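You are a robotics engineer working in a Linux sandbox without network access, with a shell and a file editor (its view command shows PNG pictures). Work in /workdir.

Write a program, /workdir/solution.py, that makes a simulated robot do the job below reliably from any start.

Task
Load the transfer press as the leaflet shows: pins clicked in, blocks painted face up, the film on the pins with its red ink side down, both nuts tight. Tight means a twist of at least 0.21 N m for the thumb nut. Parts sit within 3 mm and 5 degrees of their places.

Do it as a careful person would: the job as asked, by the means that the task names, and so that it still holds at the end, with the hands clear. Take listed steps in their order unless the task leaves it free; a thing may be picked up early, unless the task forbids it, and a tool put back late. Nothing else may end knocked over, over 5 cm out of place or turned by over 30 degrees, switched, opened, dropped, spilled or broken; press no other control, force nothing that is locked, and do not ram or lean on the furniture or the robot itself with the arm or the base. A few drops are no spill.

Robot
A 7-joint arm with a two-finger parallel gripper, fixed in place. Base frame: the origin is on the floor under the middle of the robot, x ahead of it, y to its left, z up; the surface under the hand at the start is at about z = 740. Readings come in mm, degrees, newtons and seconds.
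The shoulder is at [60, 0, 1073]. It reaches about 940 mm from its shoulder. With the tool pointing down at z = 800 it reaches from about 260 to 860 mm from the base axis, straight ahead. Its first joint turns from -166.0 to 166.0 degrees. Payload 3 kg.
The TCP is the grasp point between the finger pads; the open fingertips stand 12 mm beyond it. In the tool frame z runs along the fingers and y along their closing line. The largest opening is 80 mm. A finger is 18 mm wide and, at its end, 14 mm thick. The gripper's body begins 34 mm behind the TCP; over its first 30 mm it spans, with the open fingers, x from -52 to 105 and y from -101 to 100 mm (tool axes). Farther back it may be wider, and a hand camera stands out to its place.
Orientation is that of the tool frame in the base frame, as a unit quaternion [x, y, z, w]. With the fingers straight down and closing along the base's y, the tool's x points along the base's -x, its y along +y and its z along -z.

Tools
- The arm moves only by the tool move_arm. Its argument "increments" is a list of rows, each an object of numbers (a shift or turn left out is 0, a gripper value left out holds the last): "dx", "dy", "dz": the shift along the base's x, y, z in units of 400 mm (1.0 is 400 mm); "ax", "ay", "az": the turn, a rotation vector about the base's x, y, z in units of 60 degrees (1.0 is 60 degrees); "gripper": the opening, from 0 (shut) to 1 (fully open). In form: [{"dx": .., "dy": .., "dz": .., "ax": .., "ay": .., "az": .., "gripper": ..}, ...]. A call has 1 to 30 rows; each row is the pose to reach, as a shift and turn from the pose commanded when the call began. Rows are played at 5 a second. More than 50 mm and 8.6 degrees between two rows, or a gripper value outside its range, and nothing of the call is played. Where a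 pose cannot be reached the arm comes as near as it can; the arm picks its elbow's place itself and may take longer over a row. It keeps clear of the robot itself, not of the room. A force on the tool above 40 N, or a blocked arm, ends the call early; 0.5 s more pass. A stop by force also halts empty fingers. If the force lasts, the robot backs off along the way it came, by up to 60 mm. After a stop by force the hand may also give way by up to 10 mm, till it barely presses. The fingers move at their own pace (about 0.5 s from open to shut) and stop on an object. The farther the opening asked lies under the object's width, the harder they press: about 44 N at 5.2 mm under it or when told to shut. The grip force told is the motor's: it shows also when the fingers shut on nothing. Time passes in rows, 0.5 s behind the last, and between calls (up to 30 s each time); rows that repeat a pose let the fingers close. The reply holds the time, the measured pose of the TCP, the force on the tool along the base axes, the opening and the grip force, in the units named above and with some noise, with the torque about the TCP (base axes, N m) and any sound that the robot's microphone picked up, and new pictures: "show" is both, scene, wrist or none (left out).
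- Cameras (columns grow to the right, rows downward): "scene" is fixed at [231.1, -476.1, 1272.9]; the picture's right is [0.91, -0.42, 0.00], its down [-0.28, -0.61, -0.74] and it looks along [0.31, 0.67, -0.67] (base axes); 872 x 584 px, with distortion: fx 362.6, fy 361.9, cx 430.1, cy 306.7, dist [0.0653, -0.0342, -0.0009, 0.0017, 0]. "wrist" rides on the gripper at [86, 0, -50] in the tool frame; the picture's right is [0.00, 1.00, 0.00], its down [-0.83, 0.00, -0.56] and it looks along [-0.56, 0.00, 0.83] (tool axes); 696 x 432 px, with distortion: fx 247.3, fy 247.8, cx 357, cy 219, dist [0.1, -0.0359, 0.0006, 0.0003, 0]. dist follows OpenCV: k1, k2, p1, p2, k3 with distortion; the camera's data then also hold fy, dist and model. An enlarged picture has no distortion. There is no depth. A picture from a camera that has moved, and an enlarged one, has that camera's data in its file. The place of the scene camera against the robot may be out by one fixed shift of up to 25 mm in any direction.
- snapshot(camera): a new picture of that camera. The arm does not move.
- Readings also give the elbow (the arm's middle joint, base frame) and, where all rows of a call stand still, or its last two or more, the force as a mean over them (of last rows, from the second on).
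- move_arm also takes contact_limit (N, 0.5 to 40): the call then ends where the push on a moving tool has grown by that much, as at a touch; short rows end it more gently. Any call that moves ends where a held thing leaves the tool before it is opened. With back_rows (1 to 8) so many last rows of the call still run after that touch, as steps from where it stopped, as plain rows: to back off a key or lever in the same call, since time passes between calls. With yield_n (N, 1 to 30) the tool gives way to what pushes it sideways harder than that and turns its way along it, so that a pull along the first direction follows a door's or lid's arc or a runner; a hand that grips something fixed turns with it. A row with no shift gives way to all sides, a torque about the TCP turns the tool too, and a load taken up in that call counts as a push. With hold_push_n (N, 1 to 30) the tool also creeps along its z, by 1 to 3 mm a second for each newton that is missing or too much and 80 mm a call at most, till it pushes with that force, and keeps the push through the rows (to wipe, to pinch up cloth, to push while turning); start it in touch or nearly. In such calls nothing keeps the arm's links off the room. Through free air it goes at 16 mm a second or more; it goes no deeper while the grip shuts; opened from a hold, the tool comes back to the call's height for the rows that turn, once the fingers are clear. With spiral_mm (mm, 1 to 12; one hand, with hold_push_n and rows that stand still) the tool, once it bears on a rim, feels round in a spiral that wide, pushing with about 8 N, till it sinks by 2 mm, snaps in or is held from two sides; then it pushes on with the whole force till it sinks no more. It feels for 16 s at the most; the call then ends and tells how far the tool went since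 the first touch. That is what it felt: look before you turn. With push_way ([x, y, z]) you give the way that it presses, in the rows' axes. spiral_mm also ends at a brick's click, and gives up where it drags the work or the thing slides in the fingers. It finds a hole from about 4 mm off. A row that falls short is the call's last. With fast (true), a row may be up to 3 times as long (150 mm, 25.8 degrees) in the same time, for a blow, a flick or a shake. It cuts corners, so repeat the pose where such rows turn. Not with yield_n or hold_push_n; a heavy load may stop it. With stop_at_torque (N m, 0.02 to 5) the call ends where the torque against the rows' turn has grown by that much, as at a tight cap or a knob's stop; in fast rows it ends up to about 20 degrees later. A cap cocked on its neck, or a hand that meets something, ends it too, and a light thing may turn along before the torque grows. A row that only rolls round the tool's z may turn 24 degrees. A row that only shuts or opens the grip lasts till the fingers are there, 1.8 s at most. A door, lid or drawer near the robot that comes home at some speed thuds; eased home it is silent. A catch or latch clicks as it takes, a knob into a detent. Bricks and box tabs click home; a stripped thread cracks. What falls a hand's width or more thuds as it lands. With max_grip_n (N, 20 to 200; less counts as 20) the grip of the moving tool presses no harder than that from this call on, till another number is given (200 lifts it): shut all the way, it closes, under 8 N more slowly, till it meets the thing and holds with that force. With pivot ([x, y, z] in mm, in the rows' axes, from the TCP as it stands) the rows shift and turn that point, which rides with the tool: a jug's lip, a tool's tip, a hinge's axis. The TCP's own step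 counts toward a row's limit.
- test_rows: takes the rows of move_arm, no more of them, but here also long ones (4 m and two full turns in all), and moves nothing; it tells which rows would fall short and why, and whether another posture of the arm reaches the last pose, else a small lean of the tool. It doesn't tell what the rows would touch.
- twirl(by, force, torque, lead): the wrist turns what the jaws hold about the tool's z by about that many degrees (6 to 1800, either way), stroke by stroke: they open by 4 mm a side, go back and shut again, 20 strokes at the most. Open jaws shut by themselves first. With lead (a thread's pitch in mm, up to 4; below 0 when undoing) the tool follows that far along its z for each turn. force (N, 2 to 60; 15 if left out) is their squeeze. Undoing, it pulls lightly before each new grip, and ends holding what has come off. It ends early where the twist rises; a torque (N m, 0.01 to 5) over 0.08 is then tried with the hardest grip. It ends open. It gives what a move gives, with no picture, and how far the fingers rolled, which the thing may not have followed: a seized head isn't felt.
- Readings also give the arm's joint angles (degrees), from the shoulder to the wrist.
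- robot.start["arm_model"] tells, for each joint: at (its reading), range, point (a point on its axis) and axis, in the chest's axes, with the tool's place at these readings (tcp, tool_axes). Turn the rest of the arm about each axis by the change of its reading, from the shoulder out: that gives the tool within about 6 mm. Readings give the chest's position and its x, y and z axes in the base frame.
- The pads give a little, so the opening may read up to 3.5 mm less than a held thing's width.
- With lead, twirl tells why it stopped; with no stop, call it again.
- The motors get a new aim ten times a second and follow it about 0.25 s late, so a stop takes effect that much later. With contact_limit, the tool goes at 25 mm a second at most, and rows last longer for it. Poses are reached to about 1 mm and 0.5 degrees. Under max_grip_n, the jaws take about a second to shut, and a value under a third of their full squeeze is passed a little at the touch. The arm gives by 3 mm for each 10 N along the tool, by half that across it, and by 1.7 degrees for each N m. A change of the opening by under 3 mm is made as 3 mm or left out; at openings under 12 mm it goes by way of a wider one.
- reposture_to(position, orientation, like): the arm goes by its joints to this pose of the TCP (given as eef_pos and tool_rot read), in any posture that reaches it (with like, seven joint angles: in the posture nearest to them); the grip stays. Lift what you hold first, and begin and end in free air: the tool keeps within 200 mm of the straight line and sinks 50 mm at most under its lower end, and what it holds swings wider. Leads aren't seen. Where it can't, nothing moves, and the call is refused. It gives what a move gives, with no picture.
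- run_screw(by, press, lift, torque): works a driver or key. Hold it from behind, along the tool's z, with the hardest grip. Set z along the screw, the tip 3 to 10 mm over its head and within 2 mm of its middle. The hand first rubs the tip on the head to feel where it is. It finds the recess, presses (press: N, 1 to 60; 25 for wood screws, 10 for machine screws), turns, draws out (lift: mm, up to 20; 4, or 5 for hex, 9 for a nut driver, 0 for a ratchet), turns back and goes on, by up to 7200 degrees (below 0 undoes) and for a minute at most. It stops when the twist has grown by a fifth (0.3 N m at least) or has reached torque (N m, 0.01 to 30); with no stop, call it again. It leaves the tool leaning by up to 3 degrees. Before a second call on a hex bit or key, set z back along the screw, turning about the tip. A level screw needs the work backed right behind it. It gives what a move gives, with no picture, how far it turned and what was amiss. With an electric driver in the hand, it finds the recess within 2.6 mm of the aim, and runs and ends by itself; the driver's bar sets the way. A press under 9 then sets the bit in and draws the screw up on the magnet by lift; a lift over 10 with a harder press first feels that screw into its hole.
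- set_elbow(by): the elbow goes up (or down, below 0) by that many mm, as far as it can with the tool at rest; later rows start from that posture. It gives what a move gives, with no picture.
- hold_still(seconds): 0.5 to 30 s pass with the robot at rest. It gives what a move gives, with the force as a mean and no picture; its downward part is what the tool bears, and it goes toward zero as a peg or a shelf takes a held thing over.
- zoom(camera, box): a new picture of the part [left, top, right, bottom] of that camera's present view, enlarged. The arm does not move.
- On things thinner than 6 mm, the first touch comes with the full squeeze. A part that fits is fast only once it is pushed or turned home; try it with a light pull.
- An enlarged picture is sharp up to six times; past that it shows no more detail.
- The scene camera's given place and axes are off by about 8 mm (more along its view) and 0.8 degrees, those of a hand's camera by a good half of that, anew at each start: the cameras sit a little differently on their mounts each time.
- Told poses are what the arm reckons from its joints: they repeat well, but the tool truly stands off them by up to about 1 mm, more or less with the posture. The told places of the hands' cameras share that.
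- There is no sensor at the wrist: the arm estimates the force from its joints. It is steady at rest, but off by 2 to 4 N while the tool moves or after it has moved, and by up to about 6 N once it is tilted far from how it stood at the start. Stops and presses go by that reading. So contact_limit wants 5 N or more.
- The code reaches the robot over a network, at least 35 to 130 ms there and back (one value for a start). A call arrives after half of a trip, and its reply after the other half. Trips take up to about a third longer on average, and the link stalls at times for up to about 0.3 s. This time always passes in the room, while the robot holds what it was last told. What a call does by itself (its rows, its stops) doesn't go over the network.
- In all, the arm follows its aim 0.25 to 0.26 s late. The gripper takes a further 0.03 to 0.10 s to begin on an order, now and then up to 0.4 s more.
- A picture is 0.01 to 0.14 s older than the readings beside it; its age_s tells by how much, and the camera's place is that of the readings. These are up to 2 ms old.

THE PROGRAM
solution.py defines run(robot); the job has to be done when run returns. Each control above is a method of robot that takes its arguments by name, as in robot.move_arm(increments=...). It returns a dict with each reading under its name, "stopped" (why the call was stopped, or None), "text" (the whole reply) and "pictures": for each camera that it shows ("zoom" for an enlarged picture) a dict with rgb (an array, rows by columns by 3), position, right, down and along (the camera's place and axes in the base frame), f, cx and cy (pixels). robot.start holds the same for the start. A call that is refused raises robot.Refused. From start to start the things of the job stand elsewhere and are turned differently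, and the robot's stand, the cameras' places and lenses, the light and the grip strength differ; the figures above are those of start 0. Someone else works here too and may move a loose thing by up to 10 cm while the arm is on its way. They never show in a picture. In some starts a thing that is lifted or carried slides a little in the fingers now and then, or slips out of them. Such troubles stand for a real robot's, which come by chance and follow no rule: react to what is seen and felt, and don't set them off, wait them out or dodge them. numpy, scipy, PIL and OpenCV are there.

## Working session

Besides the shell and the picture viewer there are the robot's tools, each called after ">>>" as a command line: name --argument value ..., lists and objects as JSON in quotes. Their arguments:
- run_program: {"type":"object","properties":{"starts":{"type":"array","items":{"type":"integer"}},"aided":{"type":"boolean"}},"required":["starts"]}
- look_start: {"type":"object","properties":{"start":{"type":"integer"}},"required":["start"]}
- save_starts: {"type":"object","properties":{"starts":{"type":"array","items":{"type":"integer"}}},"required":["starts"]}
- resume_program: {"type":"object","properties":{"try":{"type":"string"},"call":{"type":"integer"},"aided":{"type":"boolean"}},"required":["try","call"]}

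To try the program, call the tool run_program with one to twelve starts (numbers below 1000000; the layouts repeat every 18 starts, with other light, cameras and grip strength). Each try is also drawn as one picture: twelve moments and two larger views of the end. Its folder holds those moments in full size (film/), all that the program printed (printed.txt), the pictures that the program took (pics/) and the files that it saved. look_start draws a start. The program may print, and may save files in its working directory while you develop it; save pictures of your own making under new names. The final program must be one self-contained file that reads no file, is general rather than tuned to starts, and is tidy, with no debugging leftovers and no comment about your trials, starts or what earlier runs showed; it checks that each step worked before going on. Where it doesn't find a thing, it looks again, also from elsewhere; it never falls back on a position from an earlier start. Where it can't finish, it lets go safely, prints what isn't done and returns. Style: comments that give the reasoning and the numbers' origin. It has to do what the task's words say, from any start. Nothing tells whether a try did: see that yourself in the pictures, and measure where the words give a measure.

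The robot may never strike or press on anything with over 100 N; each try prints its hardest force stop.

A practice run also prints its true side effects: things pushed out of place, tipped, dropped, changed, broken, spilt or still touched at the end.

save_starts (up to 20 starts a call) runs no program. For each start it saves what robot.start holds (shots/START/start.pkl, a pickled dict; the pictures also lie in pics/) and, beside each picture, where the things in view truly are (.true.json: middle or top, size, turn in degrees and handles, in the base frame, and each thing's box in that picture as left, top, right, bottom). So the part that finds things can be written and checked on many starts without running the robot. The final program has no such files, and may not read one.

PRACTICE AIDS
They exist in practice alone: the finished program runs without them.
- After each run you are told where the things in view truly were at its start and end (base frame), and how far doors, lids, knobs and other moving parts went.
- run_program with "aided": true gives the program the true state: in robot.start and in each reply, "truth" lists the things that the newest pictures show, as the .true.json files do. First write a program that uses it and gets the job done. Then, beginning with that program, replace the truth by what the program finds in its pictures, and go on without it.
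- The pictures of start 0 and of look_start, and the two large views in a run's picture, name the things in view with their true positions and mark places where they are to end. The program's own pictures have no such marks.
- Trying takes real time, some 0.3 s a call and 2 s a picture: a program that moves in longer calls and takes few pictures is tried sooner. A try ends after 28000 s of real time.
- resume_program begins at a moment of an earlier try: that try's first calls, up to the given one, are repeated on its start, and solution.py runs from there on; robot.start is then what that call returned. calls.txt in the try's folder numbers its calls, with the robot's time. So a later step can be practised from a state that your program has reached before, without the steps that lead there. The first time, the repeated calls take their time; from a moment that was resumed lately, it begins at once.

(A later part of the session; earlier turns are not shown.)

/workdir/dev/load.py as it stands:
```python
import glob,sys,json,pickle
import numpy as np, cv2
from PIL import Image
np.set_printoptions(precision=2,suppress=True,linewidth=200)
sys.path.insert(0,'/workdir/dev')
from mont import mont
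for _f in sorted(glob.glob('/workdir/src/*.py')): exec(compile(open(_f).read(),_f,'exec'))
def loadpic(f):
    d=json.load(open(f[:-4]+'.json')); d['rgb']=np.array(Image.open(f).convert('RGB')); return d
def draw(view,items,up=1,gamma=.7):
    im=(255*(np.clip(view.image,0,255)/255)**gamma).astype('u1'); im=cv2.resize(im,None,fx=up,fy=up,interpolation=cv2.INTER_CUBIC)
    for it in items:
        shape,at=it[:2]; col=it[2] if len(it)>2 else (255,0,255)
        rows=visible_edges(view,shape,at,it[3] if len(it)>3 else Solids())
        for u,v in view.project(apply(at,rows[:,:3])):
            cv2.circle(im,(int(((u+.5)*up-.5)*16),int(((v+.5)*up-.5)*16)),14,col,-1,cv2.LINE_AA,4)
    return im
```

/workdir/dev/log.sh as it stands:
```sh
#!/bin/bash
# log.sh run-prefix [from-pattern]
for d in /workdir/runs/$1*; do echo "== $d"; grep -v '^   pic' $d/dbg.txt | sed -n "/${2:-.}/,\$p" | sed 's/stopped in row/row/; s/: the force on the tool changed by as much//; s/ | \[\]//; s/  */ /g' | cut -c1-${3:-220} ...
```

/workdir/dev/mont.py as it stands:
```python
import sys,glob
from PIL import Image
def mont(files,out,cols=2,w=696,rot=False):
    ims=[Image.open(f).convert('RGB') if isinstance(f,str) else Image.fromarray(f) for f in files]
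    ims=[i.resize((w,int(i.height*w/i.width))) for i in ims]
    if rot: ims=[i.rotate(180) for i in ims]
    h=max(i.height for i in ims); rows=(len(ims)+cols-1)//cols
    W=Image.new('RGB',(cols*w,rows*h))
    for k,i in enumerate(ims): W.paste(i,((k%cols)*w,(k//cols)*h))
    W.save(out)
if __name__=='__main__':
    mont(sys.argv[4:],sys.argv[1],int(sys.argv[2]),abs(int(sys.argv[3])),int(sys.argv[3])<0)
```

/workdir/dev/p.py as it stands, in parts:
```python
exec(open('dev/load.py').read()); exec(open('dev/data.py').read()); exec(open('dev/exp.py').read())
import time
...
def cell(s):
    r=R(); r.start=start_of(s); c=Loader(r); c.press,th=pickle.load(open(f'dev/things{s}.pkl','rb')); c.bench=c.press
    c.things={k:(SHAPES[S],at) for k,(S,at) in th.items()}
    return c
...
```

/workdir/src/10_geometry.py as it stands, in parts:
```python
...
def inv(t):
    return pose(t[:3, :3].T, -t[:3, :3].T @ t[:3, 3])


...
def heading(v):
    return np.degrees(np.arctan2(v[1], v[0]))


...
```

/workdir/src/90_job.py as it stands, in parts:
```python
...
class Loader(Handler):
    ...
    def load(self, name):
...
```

View /workdir/runs/029_start63/film.png

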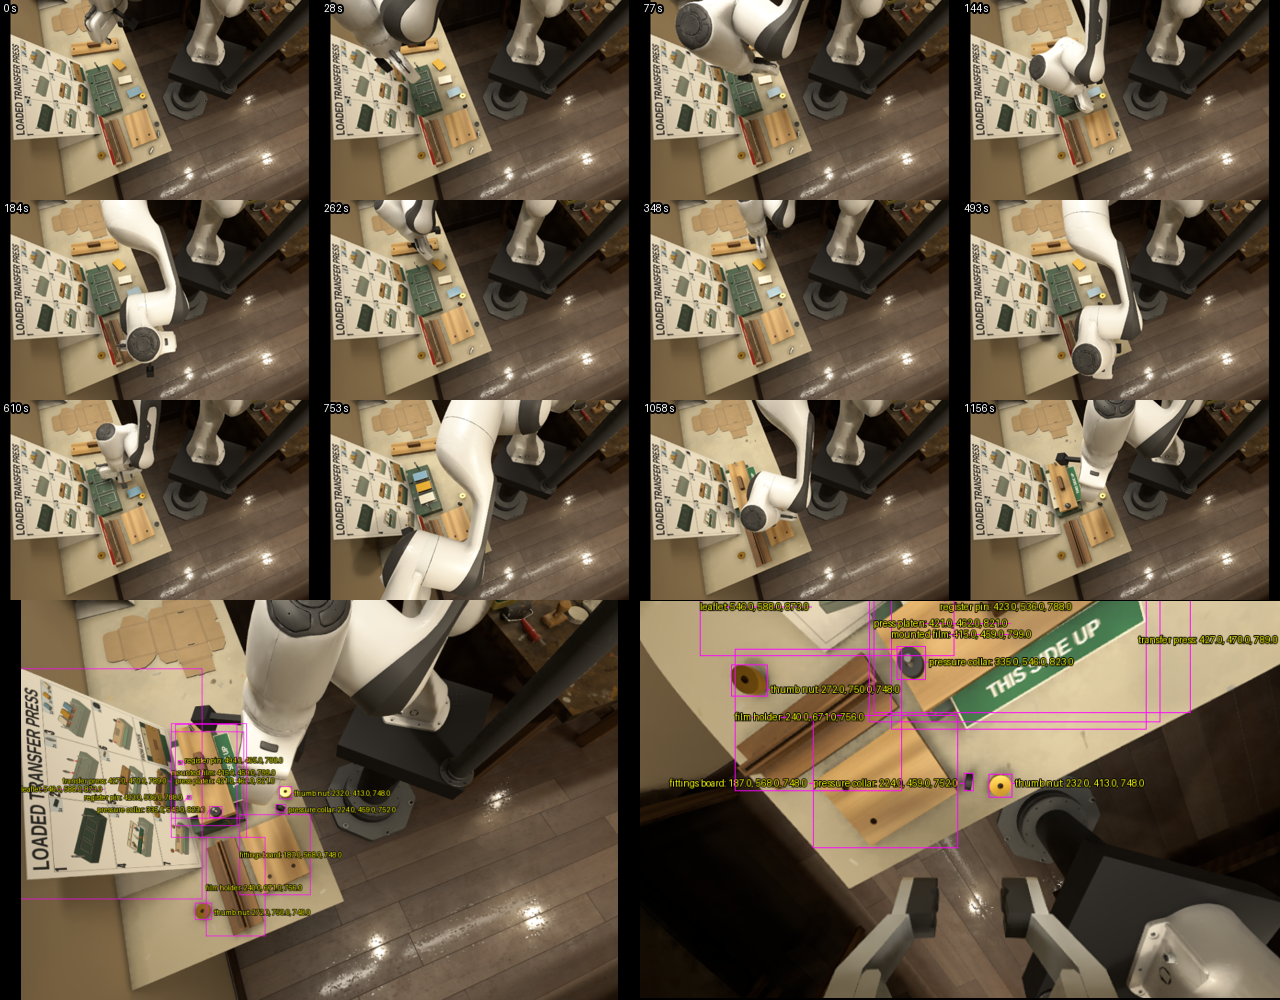

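```bash
cd /workdir && dev/log.sh 029_start65 'DONE load first collar' 150 | grep -vE '^lump|^inspect . 0 ' | head -30; for s in 67 69 71; do dev/log.sh 029_start$s 'CHECKPOINT survey' 150 | grep -B4 -A6 'held thing left' | grep -vE '^(lump|confirm|--)' | sed 's/; the commanded.*//; s/array//' | cut -c1-130; done
```

```text
== /workdir/runs/029_start65
DONE load first collar real 867
CHECKPOINT load_firstcollar call 430
inspect 1 0.63 ('COLLAR', array([-84.78, -90.38, 5. , 46.45, 0. , 0. , 1. ]))
inspect 2 0.63 ('COLLAR', array([-84.78, -90.38, 5. , 44.95, 0. , 0. , 1. ]))
inspect 3 0.53 ('COLLAR', array([-85.2 , -90.07, 5. , 41.95, 0. , 0. , 1. ]))
inspect 1 0.38 ('COLLAR', array([-170.44, -6.92, 22. , 179.54, -1. , 0.01, 0. ]))
inspect 2 0.36 ('COLLAR', array([-174.18, -0.72, 22. , 90.18, -0. , 1. , 0. ]))
inspect 3 0.31 ('COLLAR', array([-174.19, -0.69, 22.01, 90.01, -0. , 1. , 0. ]))
inspect 1 0.38 ('COLLAR', array([-82.76, -59.11, 72. , 91.03, -0.02, 1. , 0. ]))
inspect 2 0.24 ('COLLAR', array([ -82.54, -64.44, 70.88, -172. , -0.54, -0.13, 0.83]))
inspect 1 0.47 ('COLLAR', array([-200.45, -55.59, 28. , 92.1 , -0.04, 1. , 0. ]))
inspect 2 0.26 ('COLLAR', array([-207.53, -54.81, 28. , 92.5 , -0.04, 1. , 0. ]))
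inspect 1 0.43 ('COLLAR', array([-170.64, 32.22, 22. , -178.56, -1. , -0.03, 0. ]))
inspect 2 0.31 ('COLLAR', array([-172.28, 32.3 , 20.92, -179.53, -0.56, -0.04, 0.83]))
inspect 1 0.43 ('COLLAR', array([ -37.43, -74.84, 72. , -176.79, -1. , -0.06, 0. ]))
inspect 2 0.33 ('COLLAR', array([-11.74, -66.55, 72.02, 93.07, -0.05, 1. , 0. ]))
inspect 1 0.46 ('COLLAR', array([ 15.26, -80.92, 72. , 92.12, -0.04, 1. , 0. ]))
inspect 2 0.36 ('COLLAR', array([ 12.61, -74.1 , 71.98, -179.98, -1. , -0. , 0. ]))
inspect 3 0.32 ('COLLAR', array([ 12.64, -74.11, 71.97, -179.41, -1. , -0.01, 0. ]))
inspect 1 0.47 ('COLLAR', array([-112.88, 54.26, 52. , 90.57, -0.01, 1. , 0. ]))
inspect 2 0.3 ('COLLAR', array([-112.95, 48.94, 51.06, 164.96, -0.56, 0.17, 0.81]))
inspect 1 0.38 ('COLLAR', array([388.48, -25.1 , 12. , 93.16, -0.06, 1. , 0. ]))
inspect 2 0.32 ('COLLAR', array([392.84, -24.86, 12. , 92.93, -0.05, 1. , 0. ]))
inspect 1 0.24 ('COLLAR', array([-333.03, -90.43, 27.02, -72.06, 0.21, -0.54, 0.81]))
inspect 2 0.18 ('COLLAR', array([-326.7 , -85.11, 28. , 91.46, -0.03, 1. , 0. ]))
inspect 1 0.43 ('COLLAR', array([ 57.74, -79.79, 72. , 90.81, -0.01, 1. , 0. ]))
inspect 2 0.43 ('COLLAR', array([ 57.74, -79.79, 72. , 90.81, -0.01, 1. , 0. ]))
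inspect 3 0.4 ('COLLAR', array([ 57.75, -79.8 , 72. , 90.79, -0.01, 1. , 0. ]))
inspect 1 0.18 ('COLLAR', array([333.13, -98.23, 12. , 110.99, -0.36, 0.93, 0. ]))
 lower t431 tcp [123.57 -58.47 54.8 ] F [1.2 1.6 2.7] w 24.8 g 0.1 stop 
 grip t432 tcp [123.57 -58.47 54.7 ] F [1.1 1.7 2.8] w 13.0 g 24.1 stop 
 lift t434 tcp [123.67 -58.57 69.8 ] F [-1.3 0.9 -1.4] w 13.0 g 23.9 stop 
TROUBLE second pin a move ended early (row 20: the held thing left the tool
inspect 1 0.3 ('PIN', ([62.7 , 19.65, 47. , 0.58, 1. , 0.01, 0. ]))
inspect 2 0.33 ('PIN', ([ 62.79, 31.77, 47. , 179.99, -1. , 0. , 0. ]))
inspect 1 0.27 ('PIN', ([ -33.07, 20.89, 47. , -178.08, -1. , -0.03, 0. ]))
inspect 2 0.21 ('PIN', ([-32.87, 19.56, 47. , -89.98, 0. , -1. , 0. ]))
 lower t296 tcp [-134.89 -125.24 14.1 ] F [-0.1 1.5 -0.7] w 25.5 g 0.0 stop 
 grip t297 tcp [-134.96 -125.17 14.1 ] F [ 0. 1.6 -0.7] w 12.8 g 44.3 stop 
 lift t298 tcp [-135.6 -125.38 29.4 ] F [-0.7 0.8 -2.5] w 12.8 g 44.1 stop 
put down first pin [123. -47. 47. -80. 0.17 -0.98 0. ] tool [123. -47. 54.3 -80. 0. -0. -1. ] 37.16
TROUBLE first pin a move ended early (row 4: the held thing left the tool
inspect 1 0.1 ('PIN', ([-118.52, -124.17, 7. , -160.26, -0.94, -0.34, 0. ]))
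inspect 2 0.07 ('PIN', ([-118.47, -126.42, 7. , 24.06, 0.91, 0.41, 0. ]))
inspect 1 0.64 ('PIN', ([ -98.78, -130.34, 6.98, 124.14, -0.56, 0.83, 0. ]))
inspect 2 0.73 ('PIN', ([ -98.59, -130.2 , 6.89, 124.94, -0.57, 0.82, 0. ]))
 lower t659 tcp [126.25 -57.66 55.8 ] F [ 0.2 2.2 -2.5] w 24.8 g 0.0 stop 
 grip t660 tcp [126.18 -57.73 55.7 ] F [ 0. 2.2 -2.5] w 12.8 g 43.8 stop 
 lift t661 tcp [126.39 -57.94 70.1 ] F [-0.9 3.5 -1.1] w 12.8 g 44.4 stop 
TROUBLE second pin a move ended early (row 21: the held thing left the tool
inspect 1 0.32 ('PIN', ([ 66.88, 19.82, 47. , 179.21, -1. , 0.01, 0. ]))
inspect 2 0.32 ('PIN', ([ 59.46, 20.04, 46.93, 178.46, -1. , 0.03, 0. ]))
inspect 1 0.37 ('PIN', ([174.94, 39.08, 25. , 5.92, 0.99, 0.1 , 0. ]))
inspect 2 0 None
 lower t1276 tcp [192.1 13.56 23.6 ] F [-1. 1.2 0.1] w 51.0 g 0.0 stop 
 grip t1278 tcp [192.1 13.56 23.6 ] F [-1. 1.4 0. ] w 44.2 g 43.9 stop 
 lift t1280 tcp [191.61 13.77 38.2 ] F [-1.6 1.4 -0.2] w 44.2 g 43.6 stop 
TROUBLE yellow block a move ended early (row 4: the held thing left the tool
inspect 1 0.9 ('BLOCK', ([ 191.59, 14.46, 8.95, -172.61, 0. , 0. , 1. ]))
pick yellow block [ 191.59 14.46 8.95 -172.61 0. 0. 1. ] tool [191.59 14.46 26.3 -82.61 0.05 -0.4 -0.91] cost 18.0 open 51.3 
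 lower t1303 tcp [190.4 13.98 26. ] F [-1.4 2. 2. ] w 50.8 g 0.1 stop 
 grip t1304 tcp [190.12 13.98 25.8 ] F [-1.4 1.6 1.9] w 44.0 g 43.9 stop 
 lift t1305 tcp [190.33 14.19 41.5 ] F [-0.9 1.4 -0.2] w 44.0 g 44.4 stop 
 lower t464 tcp [-296.72 123.26 15.3 ] F [-3.1 -1.2 1. ] w 78.5 g 0.1 stop 
 grip t478 tcp [-296.65 123.33 15.4 ] F [-3.4 -1.3 1.6] w 13.2 g 23.3 stop 
 lift t480 tcp [-296.58 122.69 30.4 ] F [-3. 0.3 -1.2] w 13.2 g 22.9 stop 
put down second pin [ 270. -125. 7. 80. 0.17 0.98 0. ] tool [ 270. -125. 15.67 -82. 0.02 -0.17 -0.98] 34.28
TROUBLE second pin a move ended early (row 7: the held thing left the tool
inspect 1 0.47 ('PIN', ([ 262.71, -119.1 , 7. , -82.13, 0.14, -0.99, 0. ]))
inspect 2 0.62 ('PIN', ([ 264.66, -118.85, 6.99, 97.89, -0.14, 0.99, 0. ]))
inspect 3 0.6 ('PIN', ([ 264.82, -118.88, 7.25, 97.93, -0.14, 0.99, 0. ]))
pick second pin [ 264.82 -118.88 7.25 97.93 -0.14 0.99 0. ] tool [ 264.82 -118.88 15.92 -82.07 0.02 -0.17 -0.98] cost 3.33 open 25
 lower t540 tcp [ 265.06 -118.22 15.5 ] F [-3.1 -2.2 2.5] w 25.1 g 0.1 stop 
 lower t602 tcp [130.96 -55.92 55.3 ] F [-4. 1.3 3.2] w 24.8 g 0.0 stop 
 grip t603 tcp [130.89 -55.85 55.1 ] F [-3.9 1.4 3.1] w 13.2 g 22.3 stop 
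 lift t604 tcp [130.54 -56.06 70.3 ] F [-5.1 0. -0.4] w 13.2 g 23.1 stop 
TROUBLE second pin a move ended early (row 18: the held thing left the tool
inspect 1 0.3 ('PIN', ([ 68.47, 19.66, 47. , 179.35, -1. , 0.01, 0. ]))
inspect 2 0.27 ('PIN', ([ 71.65, 20.69, 46.97, -179.85, -1. , -0. , 0. ]))
inspect 1 0.74 ('PIN', ([75.92, -1.3 , 46.99, 47.64, 0.67, 0.74, 0. ]))
inspect 2 0.72 ('PIN', ([75.83, -1.47, 46.99, 47.63, 0.67, 0.74, 0. ]))
 lower t889 tcp [ 184.62 -126.88 21. ] F [-1. -1.1 1.6] w 79.8 g 0.0 stop 
 grip t890 tcp [ 184.55 -126.66 20.8 ] F [-3.1 -2.2 -0.2] w 69.4 g 22.8 stop 
 lift t892 tcp [ 184.69 -126.66 35.8 ] F [-2.9 -0.4 -1.8] w 69.4 g 23.3 stop 
TROUBLE white block a move ended early (row 11: the held thing left the tool
inspect 1 0 None
inspect 2 0 None
hues []
hues []
hues []
TROUBLE white block the white block is nowhere in sight
```

```bash
cd /workdir && cat dev/why.py | head -50; python3 - <<'EOF'
exec(open('dev/load.py').read()); exec(open('dev/exp.py').read())
for s in (2,4,6,7,9,10,12,13,17):
    P,th=pickle.load(open(f'dev/things{s}.pkl','rb'))
    def r(n):
        t=inv(P)@th[n][1]; ax=t[:3,2] if 'pin' in n else t[:3,0]
        return '%s(%d,%d,%d|%d)'%(n.replace('first ','1').replace('second ','2'),*t[:3,3],heading(ax))
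    print(s,r('holder'),r('board'),*[r(n) for n in th if (inv(P)@th[n][1])[1,3]>25 and th[n][0] in('PIN','NUT','COLLAR')])
EOF
```

```text
__name__='x'; exec(open('dev/p.py').read())
import collections as C
def why(c,tool,opening,obst):
    K=c.arm.kinematics
    if tool[2,2]>-.1: return 'up'
    if not K.may_reach(tool): return 'far'
    hand=fingers(opening)+PALM; wanted=np.r_[[1,1,2]*2,[2]*len(PALM.round)]
    for rise in (0,3,15,30):
        g=hand.moved(shift(z=rise)@tool).gaps(obst)-wanted
        if g.min()<0: return 'hit%d'%g.argmin()
    J=K.natural(tool)
    if J is None: return 'ik'
    if c.posture(tool,obst) is None: return 'links'
    if c.posture(shift(z=45)@tool,obst,J) is None: return 'ik45'
    return 'ok'
def upto(s,name):
    c=cell(s)
    for n in PARTS:
        if n==name: break
        G=goals_of(c,n); c.things[n]=(PARTS[n],G[0][1] if n!='film' else c.press@shift(0,-16,59)); c.placed.add(n)
    return c
def full(n): return [k for k in PARTS if short(k)==n][0]
def foot(im,T,solids,col):
    for t,h,r in solids.moved(T):
        pts=apply(t,[(i*h[0],j*h[1],k*h[2]) for i in(-1,1) for j in(-1,1) for k in(-1,1)]) if not r else apply(t,[(h[0]*np.cos(a),h[0]*np.sin(a),k*h[2]) for a in np.arange(0,6.28,.3) for k in(-1,1)])
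        cv2.polylines(im,[cv2.convexHull(np.int32(pts[:,:2]*(1,-1)*1.2*16+175*16))],True,col,1,cv2.LINE_AA,4)
def top(c,n,extra=None):
    im=np.full((350,350,3),255,'u1'); p=apply(inv(c.press),c.things[n][1][:3,3]); T=shift(*-p)@inv(c.press)
    foot(im,T,(PRESS.solids+ROOM).moved(c.press),(0,150,0))
    for k,(S,at) in c.things.items(): foot(im,T,S.solids.moved(at),(255,0,0) if k==n else (0,0,0))
    if extra is not None: foot(im,T,extra,(0,0,255))
    return im
if sys.argv[1:]:
  ims=[]
  for a in sys.argv[1:]:
    s,n=a.split(':'); n=full(n); c=upto(int(s),n); S,at=c.things[n]; O=c.obstacles(without=[n]); G=goals_of(c,n)
    grips=grips_for(S,at)+(list(rough_grips(S,at)) if S in SMALL else []); W=[why(c,g.tool,g.opening,O+S.solids.moved(at)) for g in grips]
    print(a,rel(c,at).round(1),'base',at[:2,3].round(),'press',c.press[:2,3].round(),round(c.facing),dict(C.Counter(W)))
    ok=[g for g,w in zip(grips,W) if w=='ok']; kinds={kind_of(g):g for g in ok}
    print('   ok suits',len(ok),len(kinds),dict(C.Counter(why(c,goal@inv(g.hold),g.width+RELEASE,O) for g in list(kinds.values())[:6] for _,goal in G)))
    im=top(c,n); cv2.putText(im,a,(5,20),0,.6,(0,0,0)); ims.append(im)
  while len(ims)%4: ims.append(ims[0]*0)
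  Image.fromarray(np.vstack([np.hstack(ims[i:i+4]) for i in range(0,len(ims),4)])).save('/tmp/top.png')
2 holder(-259,7,16|0) board(-260,-106,8|0) 2nut(-293,93,7|44)
4 holder(-273,11,16|0) board(-249,-114,8|0) 2pin(-288,145,6|-140)
6 holder(-272,15,16|0) board(-257,-100,8|0) 1pin(-284,133,6|104)
7 holder(-261,8,16|0) board(-238,-127,8|-7) 2pin(-337,112,7|-14) 1collar(-252,113,5|48)
9 holder(-275,9,16|2) board(-250,-110,8|0) 1nut(-308,88,7|46)
10 holder(-267,12,16|4) board(-252,-107,8|0) 2collar(-302,103,5|39)
12 holder(-262,3,16|3) board(-249,-112,8|0) 1pin(-268,184,6|-123) 2pin(-326,110,6|45)
13 holder(-259,17,16|1) board(-252,-110,8|0) 1nut(-295,108,7|-3)
17 holder(-269,16,16|0) board(-256,-110,8|-2) 1pin(-282,103,7|22)
```

```bash
cd /workdir; ls; wc -l src/*.py; ls dev; cat src/10_geometry.py src/20_vision.py
```

```text
dev
pics
runs
shots
solution.py
src
start0
   214 src/10_geometry.py
   248 src/20_vision.py
    87 src/30_models.py
   188 src/40_arm.py
    67 src/50_bench.py
   154 src/55_parts.py
   180 src/60_cell.py
   205 src/65_finder.py
    92 src/70_grips.py
   247 src/80_handling.py
   304 src/90_job.py
  1986 total
aided.py
base0.py
build.sh
cache.py
d.py
data.py
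dbg.py
exp.py
geofit.py
layouts.py
load.py
log.sh
main_collect.py
main_exp.py
main_full.py
main_parts.py
main_r.py
mont.py
p.py
par.sh
presses.pkl
state.py
things0.pkl
things1.pkl
things10.pkl
things11.pkl
things12.pkl
things13.pkl
things14.pkl
things15.pkl
things16.pkl
things17.pkl
things2.pkl
things3.pkl
things4.pkl
things5.pkl
things6.pkl
things7.pkl
things8.pkl
things9.pkl
top.py
why.py
import collections
import contextlib
import itertools

import cv2
import numpy as np
from scipy.optimize import least_squares
from scipy.spatial.transform import Rotation

# ---------------------------------------------------------------------------------------------
# Poses are 4 x 4 matrices. Lengths are in mm and angles in degrees throughout.
# ---------------------------------------------------------------------------------------------

X, Y, Z = np.eye(3)


def pose(rot=np.eye(3), at=(0, 0, 0)):
    out = np.eye(4)
    out[:3, :3], out[:3, 3] = rot, at
    return out


def shift(x=0.0, y=0.0, z=0.0):
    return pose(at=(x, y, z))


def turn(axis, angle):
    return pose(cv2.Rodrigues(np.radians(angle) * np.asarray(axis, float))[0])


def twist(v):
    """The pose of three shifts and a rotation vector."""
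    return pose(cv2.Rodrigues(np.radians(np.asarray(v[3:], float)))[0], v[:3])


def untwist(t):
    return np.r_[t[:3, 3], Rotation.from_matrix(t[:3, :3]).as_rotvec(degrees=True)]


def inv(t):
    return pose(t[:3, :3].T, -t[:3, :3].T @ t[:3, 3])


def apply(t, points):
    return np.asarray(points, float) @ t[:3, :3].T + t[:3, 3]


def unit(v):
    v = np.asarray(v, float)
    return v / np.maximum(np.linalg.norm(v, axis=-1, keepdims=True), 1e-9)


def angle_between(a, b):
    return np.degrees(np.arccos(np.clip(unit(a) @ unit(b), -1, 1)))


def heading(v):
    return np.degrees(np.arctan2(v[1], v[0]))


def distance(a, b):
    return np.linalg.norm(a[:3, 3] - b[:3, 3])


def about(point, motion):
    """The turn `motion`, made about `point` instead of the origin."""
    return shift(*point) @ motion @ shift(*-np.asarray(point, float))


def swing(a, b):
    """The smallest turn that takes direction a to direction b."""
    axis = np.cross(a, b)
    if np.linalg.norm(axis) < 1e-6:
        axis = np.cross(a, (0.6, 0.8, 0.01))
    return turn(unit(axis), angle_between(a, b))


def between(a, b, part):
    """The pose `part` of the way from a to b: a straight line and a turn about one axis."""
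    spin = Rotation.from_matrix(b[:3, :3] @ a[:3, :3].T).as_rotvec(degrees=True)
    return pose(twist(np.r_[0, 0, 0, spin * part])[:3, :3] @ a[:3, :3],
                a[:3, 3] + part * (b[:3, 3] - a[:3, 3]))


def steps_between(a, b, mm, degrees):
    gap = untwist(inv(a) @ b)
    return max(1, int(np.ceil(max(np.linalg.norm(gap[:3]) / mm, np.linalg.norm(gap[3:]) / degrees))))


def cut(way, mm, degrees):
    """The poses after the first along a way, in steps of at most that size."""
    return [between(a, b, (i + 1) / n) for a, b in zip(way, way[1:])
            for n in [steps_between(a, b, mm, degrees)] for i in range(n)]


class Solids:
    """Boxes and cylinders (round about their own z), each a pose and three half sizes."""

    def __init__(self, items=()):
        items = list(items)
        self.poses = np.array([i[0] for i in items], float).reshape(-1, 4, 4)
        self.halves = np.array([i[1] for i in items], float).reshape(-1, 3)
        self.round = np.array([i[2] for i in items], bool)

    def __iter__(self):
        return zip(self.poses, self.halves, self.round)

    def __add__(self, other):
        return Solids([*self, *other])

    def moved(self, t):
        return Solids(zip(t @ self.poses, self.halves, self.round))

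    def extent(self, axes):
        """How far each solid reaches from its middle along the given axes (solid, axis, 3)."""
        local = np.abs(axes @ self.poses[:, :3, :3]) * self.halves[:, None]
        across = np.where(self.round[:, None], np.hypot(local[..., 0], local[..., 1]),
                          local[..., 0] + local[..., 1])
        return across + local[..., 2]

    def gaps(self, other):
        """Clearance from each of these solids to the nearest of `other`, by separating axes.

        It is never more than the true distance, and below zero where two solids overlap."""
        mine, theirs = len(self.round), len(other.round)
        a = np.broadcast_to(self.poses[:, None, :3, :3].swapaxes(2, 3), (mine, theirs, 3, 3))
        b = np.broadcast_to(other.poses[None, :, :3, :3].swapaxes(2, 3), (mine, theirs, 3, 3))
        offset = other.poses[None, :, :3, 3] - self.poses[:, None, :3, 3]
        crossed = np.cross(a[:, :, :, None], b[:, :, None]).reshape(mine, theirs, 9, 3)
        radial = [offset - (offset * m[:, :, 2]).sum(-1, keepdims=True) * m[:, :, 2] for m in (a, b)]
        axes = unit(np.concatenate([a, b, crossed, np.stack(radial, 2)], 2))
        gap = np.abs((axes * offset[:, :, None]).sum(-1))
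        gap -= self.extent(axes.reshape(mine, -1, 3)).reshape(gap.shape)
        gap -= other.extent(axes.swapaxes(0, 1).reshape(theirs, -1, 3)).reshape(theirs, mine, -1).swapaxes(0, 1)
        gap[np.linalg.norm(axes, axis=-1) < 0.5] = -1e3
        return gap.max(2).min(1)

    def hide(self, points, eye, shrink=0.15):
        """Which points are hidden from the eye. Solids shrink a little to spare their own edges."""
        hidden = np.zeros(len(points), bool)
        for t, half, is_round in self:
            start = apply(inv(t), points)
            ray = apply(inv(t), eye) - start
            ray[np.abs(ray) < 1e-9] = 1e-9
            half = half - shrink
            first, second = (-half - start) / ray, (half - start) / ray
            enter = np.maximum(np.minimum(first, second).max(1), 0)
            leave = np.minimum(np.maximum(first, second).min(1), 1)
            if is_round:
                speed = (ray[:, :2] ** 2).sum(1)
                nearest = -(start[:, :2] * ray[:, :2]).sum(1) / speed
                inside = nearest ** 2 - ((start[:, :2] ** 2).sum(1) - half[0] ** 2) / speed
                chord = np.sqrt(np.maximum(inside, 0))
                enter, leave = np.maximum(enter, nearest - chord), np.minimum(leave, nearest + chord)
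            hidden |= leave > enter
        return hidden


def box(x, y, z):
    """A box from its three ranges."""
    ranges = np.sort(np.array([x, y, z], float), axis=1)
    return shift(*ranges.mean(1)), (ranges[:, 1] - ranges[:, 0]) / 2, False


def rod(radius, z, x=0.0, y=0.0):
    return shift(x, y, np.mean(z)), np.array([radius, radius, abs(z[1] - z[0]) / 2]), True


def line(a, b, spacing):
    """Samples along an edge, as rows of a point and the edge's direction there."""
    a, b = np.array(a, float), np.array(b, float)
    count = max(2, int(np.linalg.norm(b - a) / spacing))
    parts = (np.arange(count)[:, None] + 0.5) / count
    return np.c_[a + parts * (b - a), np.tile(unit(b - a), (count, 1))]


def rectangle(x, y, z, spacing):
    corners = [(x[0], y[0], z), (x[1], y[0], z), (x[1], y[1], z), (x[0], y[1], z)]
    return np.vstack([line(corners[i - 1], corners[i], spacing) for i in range(4)])


def cage(x, y, z, spacing):
    """The twelve edges of a box."""
    posts = [line((i, j, z[0]), (i, j, z[1]), spacing) for i in x for j in y]
    return np.vstack([rectangle(x, y, z[0], spacing), rectangle(x, y, z[1], spacing), *posts])


def ring(radius, z, count, x=0.0, y=0.0):
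    a = np.linspace(0, 2 * np.pi, count, endpoint=False)
    c, s = np.cos(a), np.sin(a)
    return np.c_[x + radius * c, y + radius * s, z + 0 * a, -s, c, 0 * a]


class Shape:
    """A rigid thing: its solids, its sharp edges, and the rods whose flanks show as outlines."""

    def __init__(self, solids, edges=(), flanks=(), spacing=1.0):
        self.solids = Solids(solids)
        self.edges = np.vstack(edges) if len(edges) else np.zeros((0, 6))
        self.flanks, self.spacing = flanks, spacing

    def outline(self, at, eye, blockers=Solids()):
        """The edge samples that the eye sees of this thing at pose `at`, in the thing's frame."""
        local_eye = apply(inv(at), eye)
        rows = [self.edges]
        for t, half, _ in self.flanks:
            towards = local_eye - t[:3, 3]
            spread = np.degrees(np.arccos(min(1.0, half[0] / max(np.hypot(*towards[:2]), 1e-6))))
            for side in (-1, 1):
                foot = t[:3, 3] + half[0] * turn(Z, heading(towards) + side * spread)[:3, 0]
                rows.append(line(foot - half[2] * Z, foot + half[2] * Z, self.spacing))
        rows = np.vstack(rows)
        rows = rows[~self.solids.hide(rows[:, :3], local_eye)]
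        return rows[~blockers.hide(apply(at, rows[:, :3]), eye)]


# ---------------------------------------------------------------------------------------------
# Seeing. Things are found by matching the edges of their models, which no light changes;
# colour only says where to look and which thing it is.
# ---------------------------------------------------------------------------------------------

def sample(image, uv):
    flat = np.asarray(uv, np.float32).reshape(-1, uv.shape[-2] if uv.ndim > 2 else 1, 2)
    out = cv2.remap(image, flat, None, cv2.INTER_LINEAR, borderMode=cv2.BORDER_REPLICATE)
    return out.reshape(uv.shape[:-1] + image.shape[2:])


class View:
    """A picture with its camera. `correction` takes the told camera pose to the true one."""

    def __init__(self, picture, correction=np.eye(4), blockers=Solids()):
        axes = np.c_[picture["right"], picture["down"], picture["along"]]
        self.told = pose(Rotation.from_matrix(axes).as_matrix(), picture["position"])
        self.camera = self.told @ correction
        self.focal = np.array([picture["f"], picture.get("fy", picture["f"])])
        self.centre = np.array([picture["cx"], picture["cy"]]) - 0.5
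        self.dist = np.asarray(picture.get("dist", np.zeros(5)), float)
        self.image = cv2.GaussianBlur(np.asarray(picture["rgb"], np.float32), (0, 0), 0.8)
        self.size = np.array(self.image.shape[1::-1])
        self.blockers = blockers

    @property
    def eye(self):
        return self.camera[:3, 3]

    def pixels(self, local):
        """Pixels of points in the camera's frame; far outside the picture if they are behind it."""
        x, y = np.moveaxis(local[..., :2] / np.maximum(local[..., 2:], 1e-3), -1, 0)
        k1, k2, p1, p2, _ = self.dist
        # The lens polynomial folds back beyond the picture's corners, so it is held there.
        r2 = np.minimum(x * x + y * y, 2.6)
        gain = 1 + k1 * r2 + k2 * r2 * r2
        bent = np.stack([x * gain + 2 * p1 * x * y + p2 * (r2 + 2 * x * x),
                         y * gain + 2 * p2 * x * y + p1 * (r2 + 2 * y * y)], -1)
        return np.clip(bent * self.focal + self.centre, -1e4, 1e4)

    def project(self, points):
        return self.pixels(apply(inv(self.camera), points))

    def inside(self, uv, margin=2):
        return ((uv >= margin) & (uv <= self.size - 1 - margin)).all(-1)

    def sees(self, points):
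        return self.inside(self.project(points)) & ~self.blockers.hide(points, self.eye)

    def colours(self, points):
        points = np.asarray(points, float)
        return sample(self.image, self.project(points[self.sees(points)])[:, None])[:, 0]

    def scale(self, point):
        """Pixels per mm at a point."""
        return self.focal[0] / max(apply(inv(self.camera), point)[2], 1.0)

    def plan(self, frame, half, mm):
        """The picture laid onto the x-y plane of `frame`, +-half wide; where it is valid; its points."""
        xs, ys = (np.arange(-int(h / mm), int(h / mm) + 1) * mm for h in half)
        grid = apply(frame, np.stack([*np.meshgrid(xs, ys), np.zeros((len(ys), len(xs)))], -1))
        uv = self.project(grid)
        coarser = self.scale(frame[:3, 3]) * mm
        image = cv2.GaussianBlur(self.image, (0, 0), min(coarser, 8) / 2.5) if coarser > 1.5 else self.image
        return sample(image, uv), self.inside(uv), grid

    def at_height(self, points, z):
        """Where the lines of sight through the points are at height z."""
        rays = points - self.eye
        return self.eye + rays * (z - self.eye[2]) / rays[..., 2:]

    def bare(self, grid, floor, known):
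        """Where a plan shows nothing but that floor and what may lie on it, as far as is known."""
        coarse = self.at_height(grid[::3, ::3], floor + 1)
        points = coarse.reshape(-1, 3)
        bare = known.hide(points - 2 * Z, points) & ~(known + self.blockers).hide(points, self.eye)
        bare = cv2.resize(bare.reshape(coarse.shape[:2]).astype(np.float32), grid.shape[1::-1])
        return cv2.erode(bare, np.ones((3, 3), np.uint8)) > 0.99


# A step in colour of a twentieth of the brightness per pixel counts as half an edge.
HALF_EDGE = 0.05
DIRECTIONS = 12


def edge_maps(image, valid):
    """For each direction, how clearly an edge with that normal passes by each pixel (0 to 1)."""
    dx, dy = (cv2.Sobel(image, cv2.CV_32F, *order, scale=1 / 8) for order in ((1, 0), (0, 1)))
    xx, xy, yy = (dx * dx).mean(2), (dx * dy).mean(2), (dy * dy).mean(2)
    level = cv2.GaussianBlur(image.mean(2), (0, 0), 2) + 25
    valid = cv2.erode(valid.astype(np.uint8), np.ones((3, 3), np.uint8))
    maps = []
    for a in np.arange(DIRECTIONS) * np.pi / DIRECTIONS:
        across = np.cos(a) ** 2 * xx + np.sin(2 * a) * xy + np.sin(a) ** 2 * yy
        along = np.maximum(xx + yy - across, 0)
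        step = np.maximum(np.sqrt(np.maximum(across, 0)) - 1.5 * np.sqrt(along), 0) / level
        maps.append(cv2.GaussianBlur((valid * step / (step + HALF_EDGE)).astype(np.float32), (0, 0), 0.7))
    return maps


def match(view, shape, guesses, span, mm, known):
    """Slide each guess level by +-span steps of mm. For each guess and step, returns the sum of the
    edges under its outline, and how many of the outline's samples are in sight."""
    outlines = []
    for guess in guesses:
        rows = shape.outline(guess, view.eye)
        rows = rows[::1 + len(rows) // 110]
        outlines.append(apply(guess, [rows[:, :3], rows[:, :3] + 0.2 * rows[:, 3:]]))
    middle = np.r_[guesses[0][:2, 3], np.median(np.concatenate([o[0, :, 2] for o in outlines]))]
    outlines = [(view.at_height(o, middle[2]) - middle)[..., :2] / mm for o in outlines]
    margin = int(min(max(np.abs(o).max(initial=0) for o in outlines), 400)) + 2
    image, valid, grid = view.plan(shift(*middle), ((span + margin) * mm + 1e-6,) * 2, mm)
    if known:
        valid &= view.bare(grid, lowest(shape.solids.moved(guesses[0])), known)
    maps, size = edge_maps(image, valid), 2 * span + 1
    edges, sighted = np.zeros((2, len(guesses), size, size), np.float32)
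    for i, (points, ahead) in enumerate(outlines):
        normals = np.arctan2(*(ahead - points).T[::-1]) + np.pi / 2
        bins = np.round(normals / np.pi * DIRECTIONS).astype(int) % DIRECTIONS
        for j, ((u, v), k) in enumerate(zip(np.round(points).astype(int).clip(-margin, margin) + margin, bins)):
            edges[i] += maps[k][v:v + size, u:u + size]
            if j % 7 == 0:
                sighted[i] += valid[v:v + size, u:u + size]
        sighted[i] *= len(points) / max(1, np.ceil(len(points) / 7))
    return edges, sighted


def search(views, shape, guesses, reach, mm, keep=3, apart=0, known=None):
    """The (merit, pose) pairs that match edges best when the guesses slide level by +-reach.

    They are different guesses, or with `apart` places at least that far from one another."""
    span, gap = int(reach / mm), int(apart / mm)
    edges, sighted = sum(np.array(match(view, shape, guesses, span, mm, known)) for view in views)
    # A glimpse of a few samples proves little, hence the extra count below the line.
    merits = edges / (sighted + 25)
    found = []
    for _ in range(keep):
        i, v, u = np.unravel_index(merits.argmax(), merits.shape)
        found.append((merits[i, v, u], shift((u - span) * mm, (v - span) * mm) @ guesses[i]))
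        merits[np.s_[:, max(0, v - gap):v + gap, max(0, u - gap):u + gap] if apart else i] = 0
    return found


def seek_edges(view, points, tangents, reach):
    """Look across each model edge, +-reach pixels, for the picture's edge.

    Returns the pixel found, the edge's normal there, and how clear the edge is (0 to 1)."""
    uv = view.project(points)
    along = unit(view.project(points + 0.2 * tangents) - uv)
    normal = along[:, ::-1] * (1, -1)
    offsets = np.arange(-np.ceil(reach) - 2, np.ceil(reach) + 2.1, 0.5)
    strips = [sample(view.image, (uv + side * along)[:, None] + offsets[:, None] * normal[:, None])
              for side in (-2, 0, 2)]
    profile = sum(strips) / 3
    level = cv2.blur(profile.mean(2), (9, 1))[:, 2:-2] + 25
    step = np.sqrt(((profile[:, 4:] - profile[:, :-4]) ** 2).mean(2)) / 2
    sideways = np.sqrt(((strips[2] - strips[0])[:, 2:-2] ** 2).mean(2)) / 4
    offsets = offsets[2:-2]
    clear = np.maximum(step - sideways, 0) / level
    clear = clear / (clear + HALF_EDGE / 2)
    peak = (step[:, 1:-1] >= step[:, :-2]) & (step[:, 1:-1] > step[:, 2:])
    merit = clear[:, 1:-1] * peak * np.exp(-(offsets[1:-1] / reach) ** 2)
    rows, k = np.arange(len(uv)), merit.argmax(1) + 1
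    before, top, after = step[rows, k - 1], step[rows, k], step[rows, k + 1]
    offset = offsets[k] + 0.25 * np.clip((after - before) / np.maximum(2 * top - before - after, 1e-6), -1, 1)
    return uv + offset[:, None] * normal, normal, clear[rows, k] * (merit.max(1) > 0)


def visible_edges(view, shape, at, blockers):
    rows = shape.outline(at, view.eye, blockers + view.blockers)
    return rows[view.inside(view.project(apply(at, rows[:, :3])), 4)]


def adjust(views, shape, model, freedom, reach, blockers=Solids(), rounds=7):
    """Find the parameters that lay a shape's edges onto those in the pictures.

    model(x) gives the thing's pose and each view's camera pose. `freedom` is how far each
    parameter may be expected to stray from zero; `reach` is the first search width in mm.
    Returns the parameters and their standard errors."""
    freedom = np.asarray(freedom, float)
    free = np.flatnonzero(freedom)
    x, error = np.zeros(len(freedom)), freedom.copy()
    for k in range(rounds):
        at, cameras = model(x)
        matches = []
        for i, (view, camera) in enumerate(zip(views, cameras)):
            view.camera = camera
            rows = visible_edges(view, shape, at, blockers)
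            if len(rows):
                width = np.clip(reach * view.scale(at[:3, 3]) * 0.6 ** k, 1.5, 40)
                found = seek_edges(view, apply(at, rows[:, :3]), rows[:, 3:] @ at[:3, :3].T, width)
                matches.append((i, rows[:, :3], *found, np.full(len(rows), width)))
        if not matches:
            break

        def misses(values):
            at, cameras = model(values)
            return np.concatenate([((views[i].pixels(apply(inv(cameras[i]) @ at, points)) - uv) * normal).sum(1)
                                   for i, points, uv, normal, _, _ in matches])

        clear, width = (np.concatenate([m[j] for m in matches]) for j in (4, 5))
        miss = misses(x)
        slopes = np.stack([(misses(x + 0.01 * np.eye(len(x))[j]) - miss) / 0.01 for j in free], 1)
        move = np.zeros(len(free))
        for tighten in (0.7, 0.5, 0.35):
            # Neighbouring samples share their errors, so each is trusted to two pixels only.
            weight = clear ** 2 / (1 + ((miss + slopes @ move) / (tighten * width)) ** 2) ** 2 / 4
            normal_matrix = slopes.T @ (slopes * weight[:, None]) + np.diag(freedom[free] ** -2)
            move = -np.linalg.solve(normal_matrix, slopes.T @ (weight * miss) + x[free] / freedom[free] ** 2)
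        x[free] += move
        error[free] = np.sqrt(np.diag(np.linalg.inv(normal_matrix)))
    for view, camera in zip(views, model(x)[1]):
        view.camera = camera
    return x, error


def support(views, shape, at, blockers=Solids()):
    """The share of a thing's visible edges that the pictures bear out, within 1.5 pixels or 0.4 mm."""
    marks = []
    for view in views:
        rows = visible_edges(view, shape, at, blockers)
        if len(rows):
            points = apply(at, rows[:, :3])
            slack = max(1.5, 0.4 * view.scale(at[:3, 3]))
            uv, _, clear = seek_edges(view, points, rows[:, 3:] @ at[:3, :3].T, 1.3 * slack)
            miss = np.linalg.norm(uv - view.project(points), axis=1)
            marks.append(np.clip(2 * clear - 0.3, 0, 1) * np.exp(-(miss / slack) ** 4))
    marks = np.concatenate(marks) if marks else np.zeros(0)
    # A handful of samples proves nothing, hence the extra count below the line.
    return marks.sum() / (len(marks) + 5)


def fit(views, shape, guess, freedom, reach=2.0, blockers=Solids(), axes=None):
    """Refine a pose; returns it with its support. `freedom` is given in `axes` (default: level)."""
    frame = pose(np.eye(3) if axes is None else axes[:3, :3], guess[:3, 3])
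    cameras = [view.camera for view in views]

    def model(x):
        return frame @ twist(x) @ inv(frame) @ guess, cameras

    at = model(adjust(views, shape, model, freedom, reach, blockers)[0])[0]
    return at, support(views, shape, at, blockers)


def best_fit(views, shape, guesses, *settings):
    return max((fit(views, shape, guess, *settings) for guess in guesses), key=lambda f: f[1])
```

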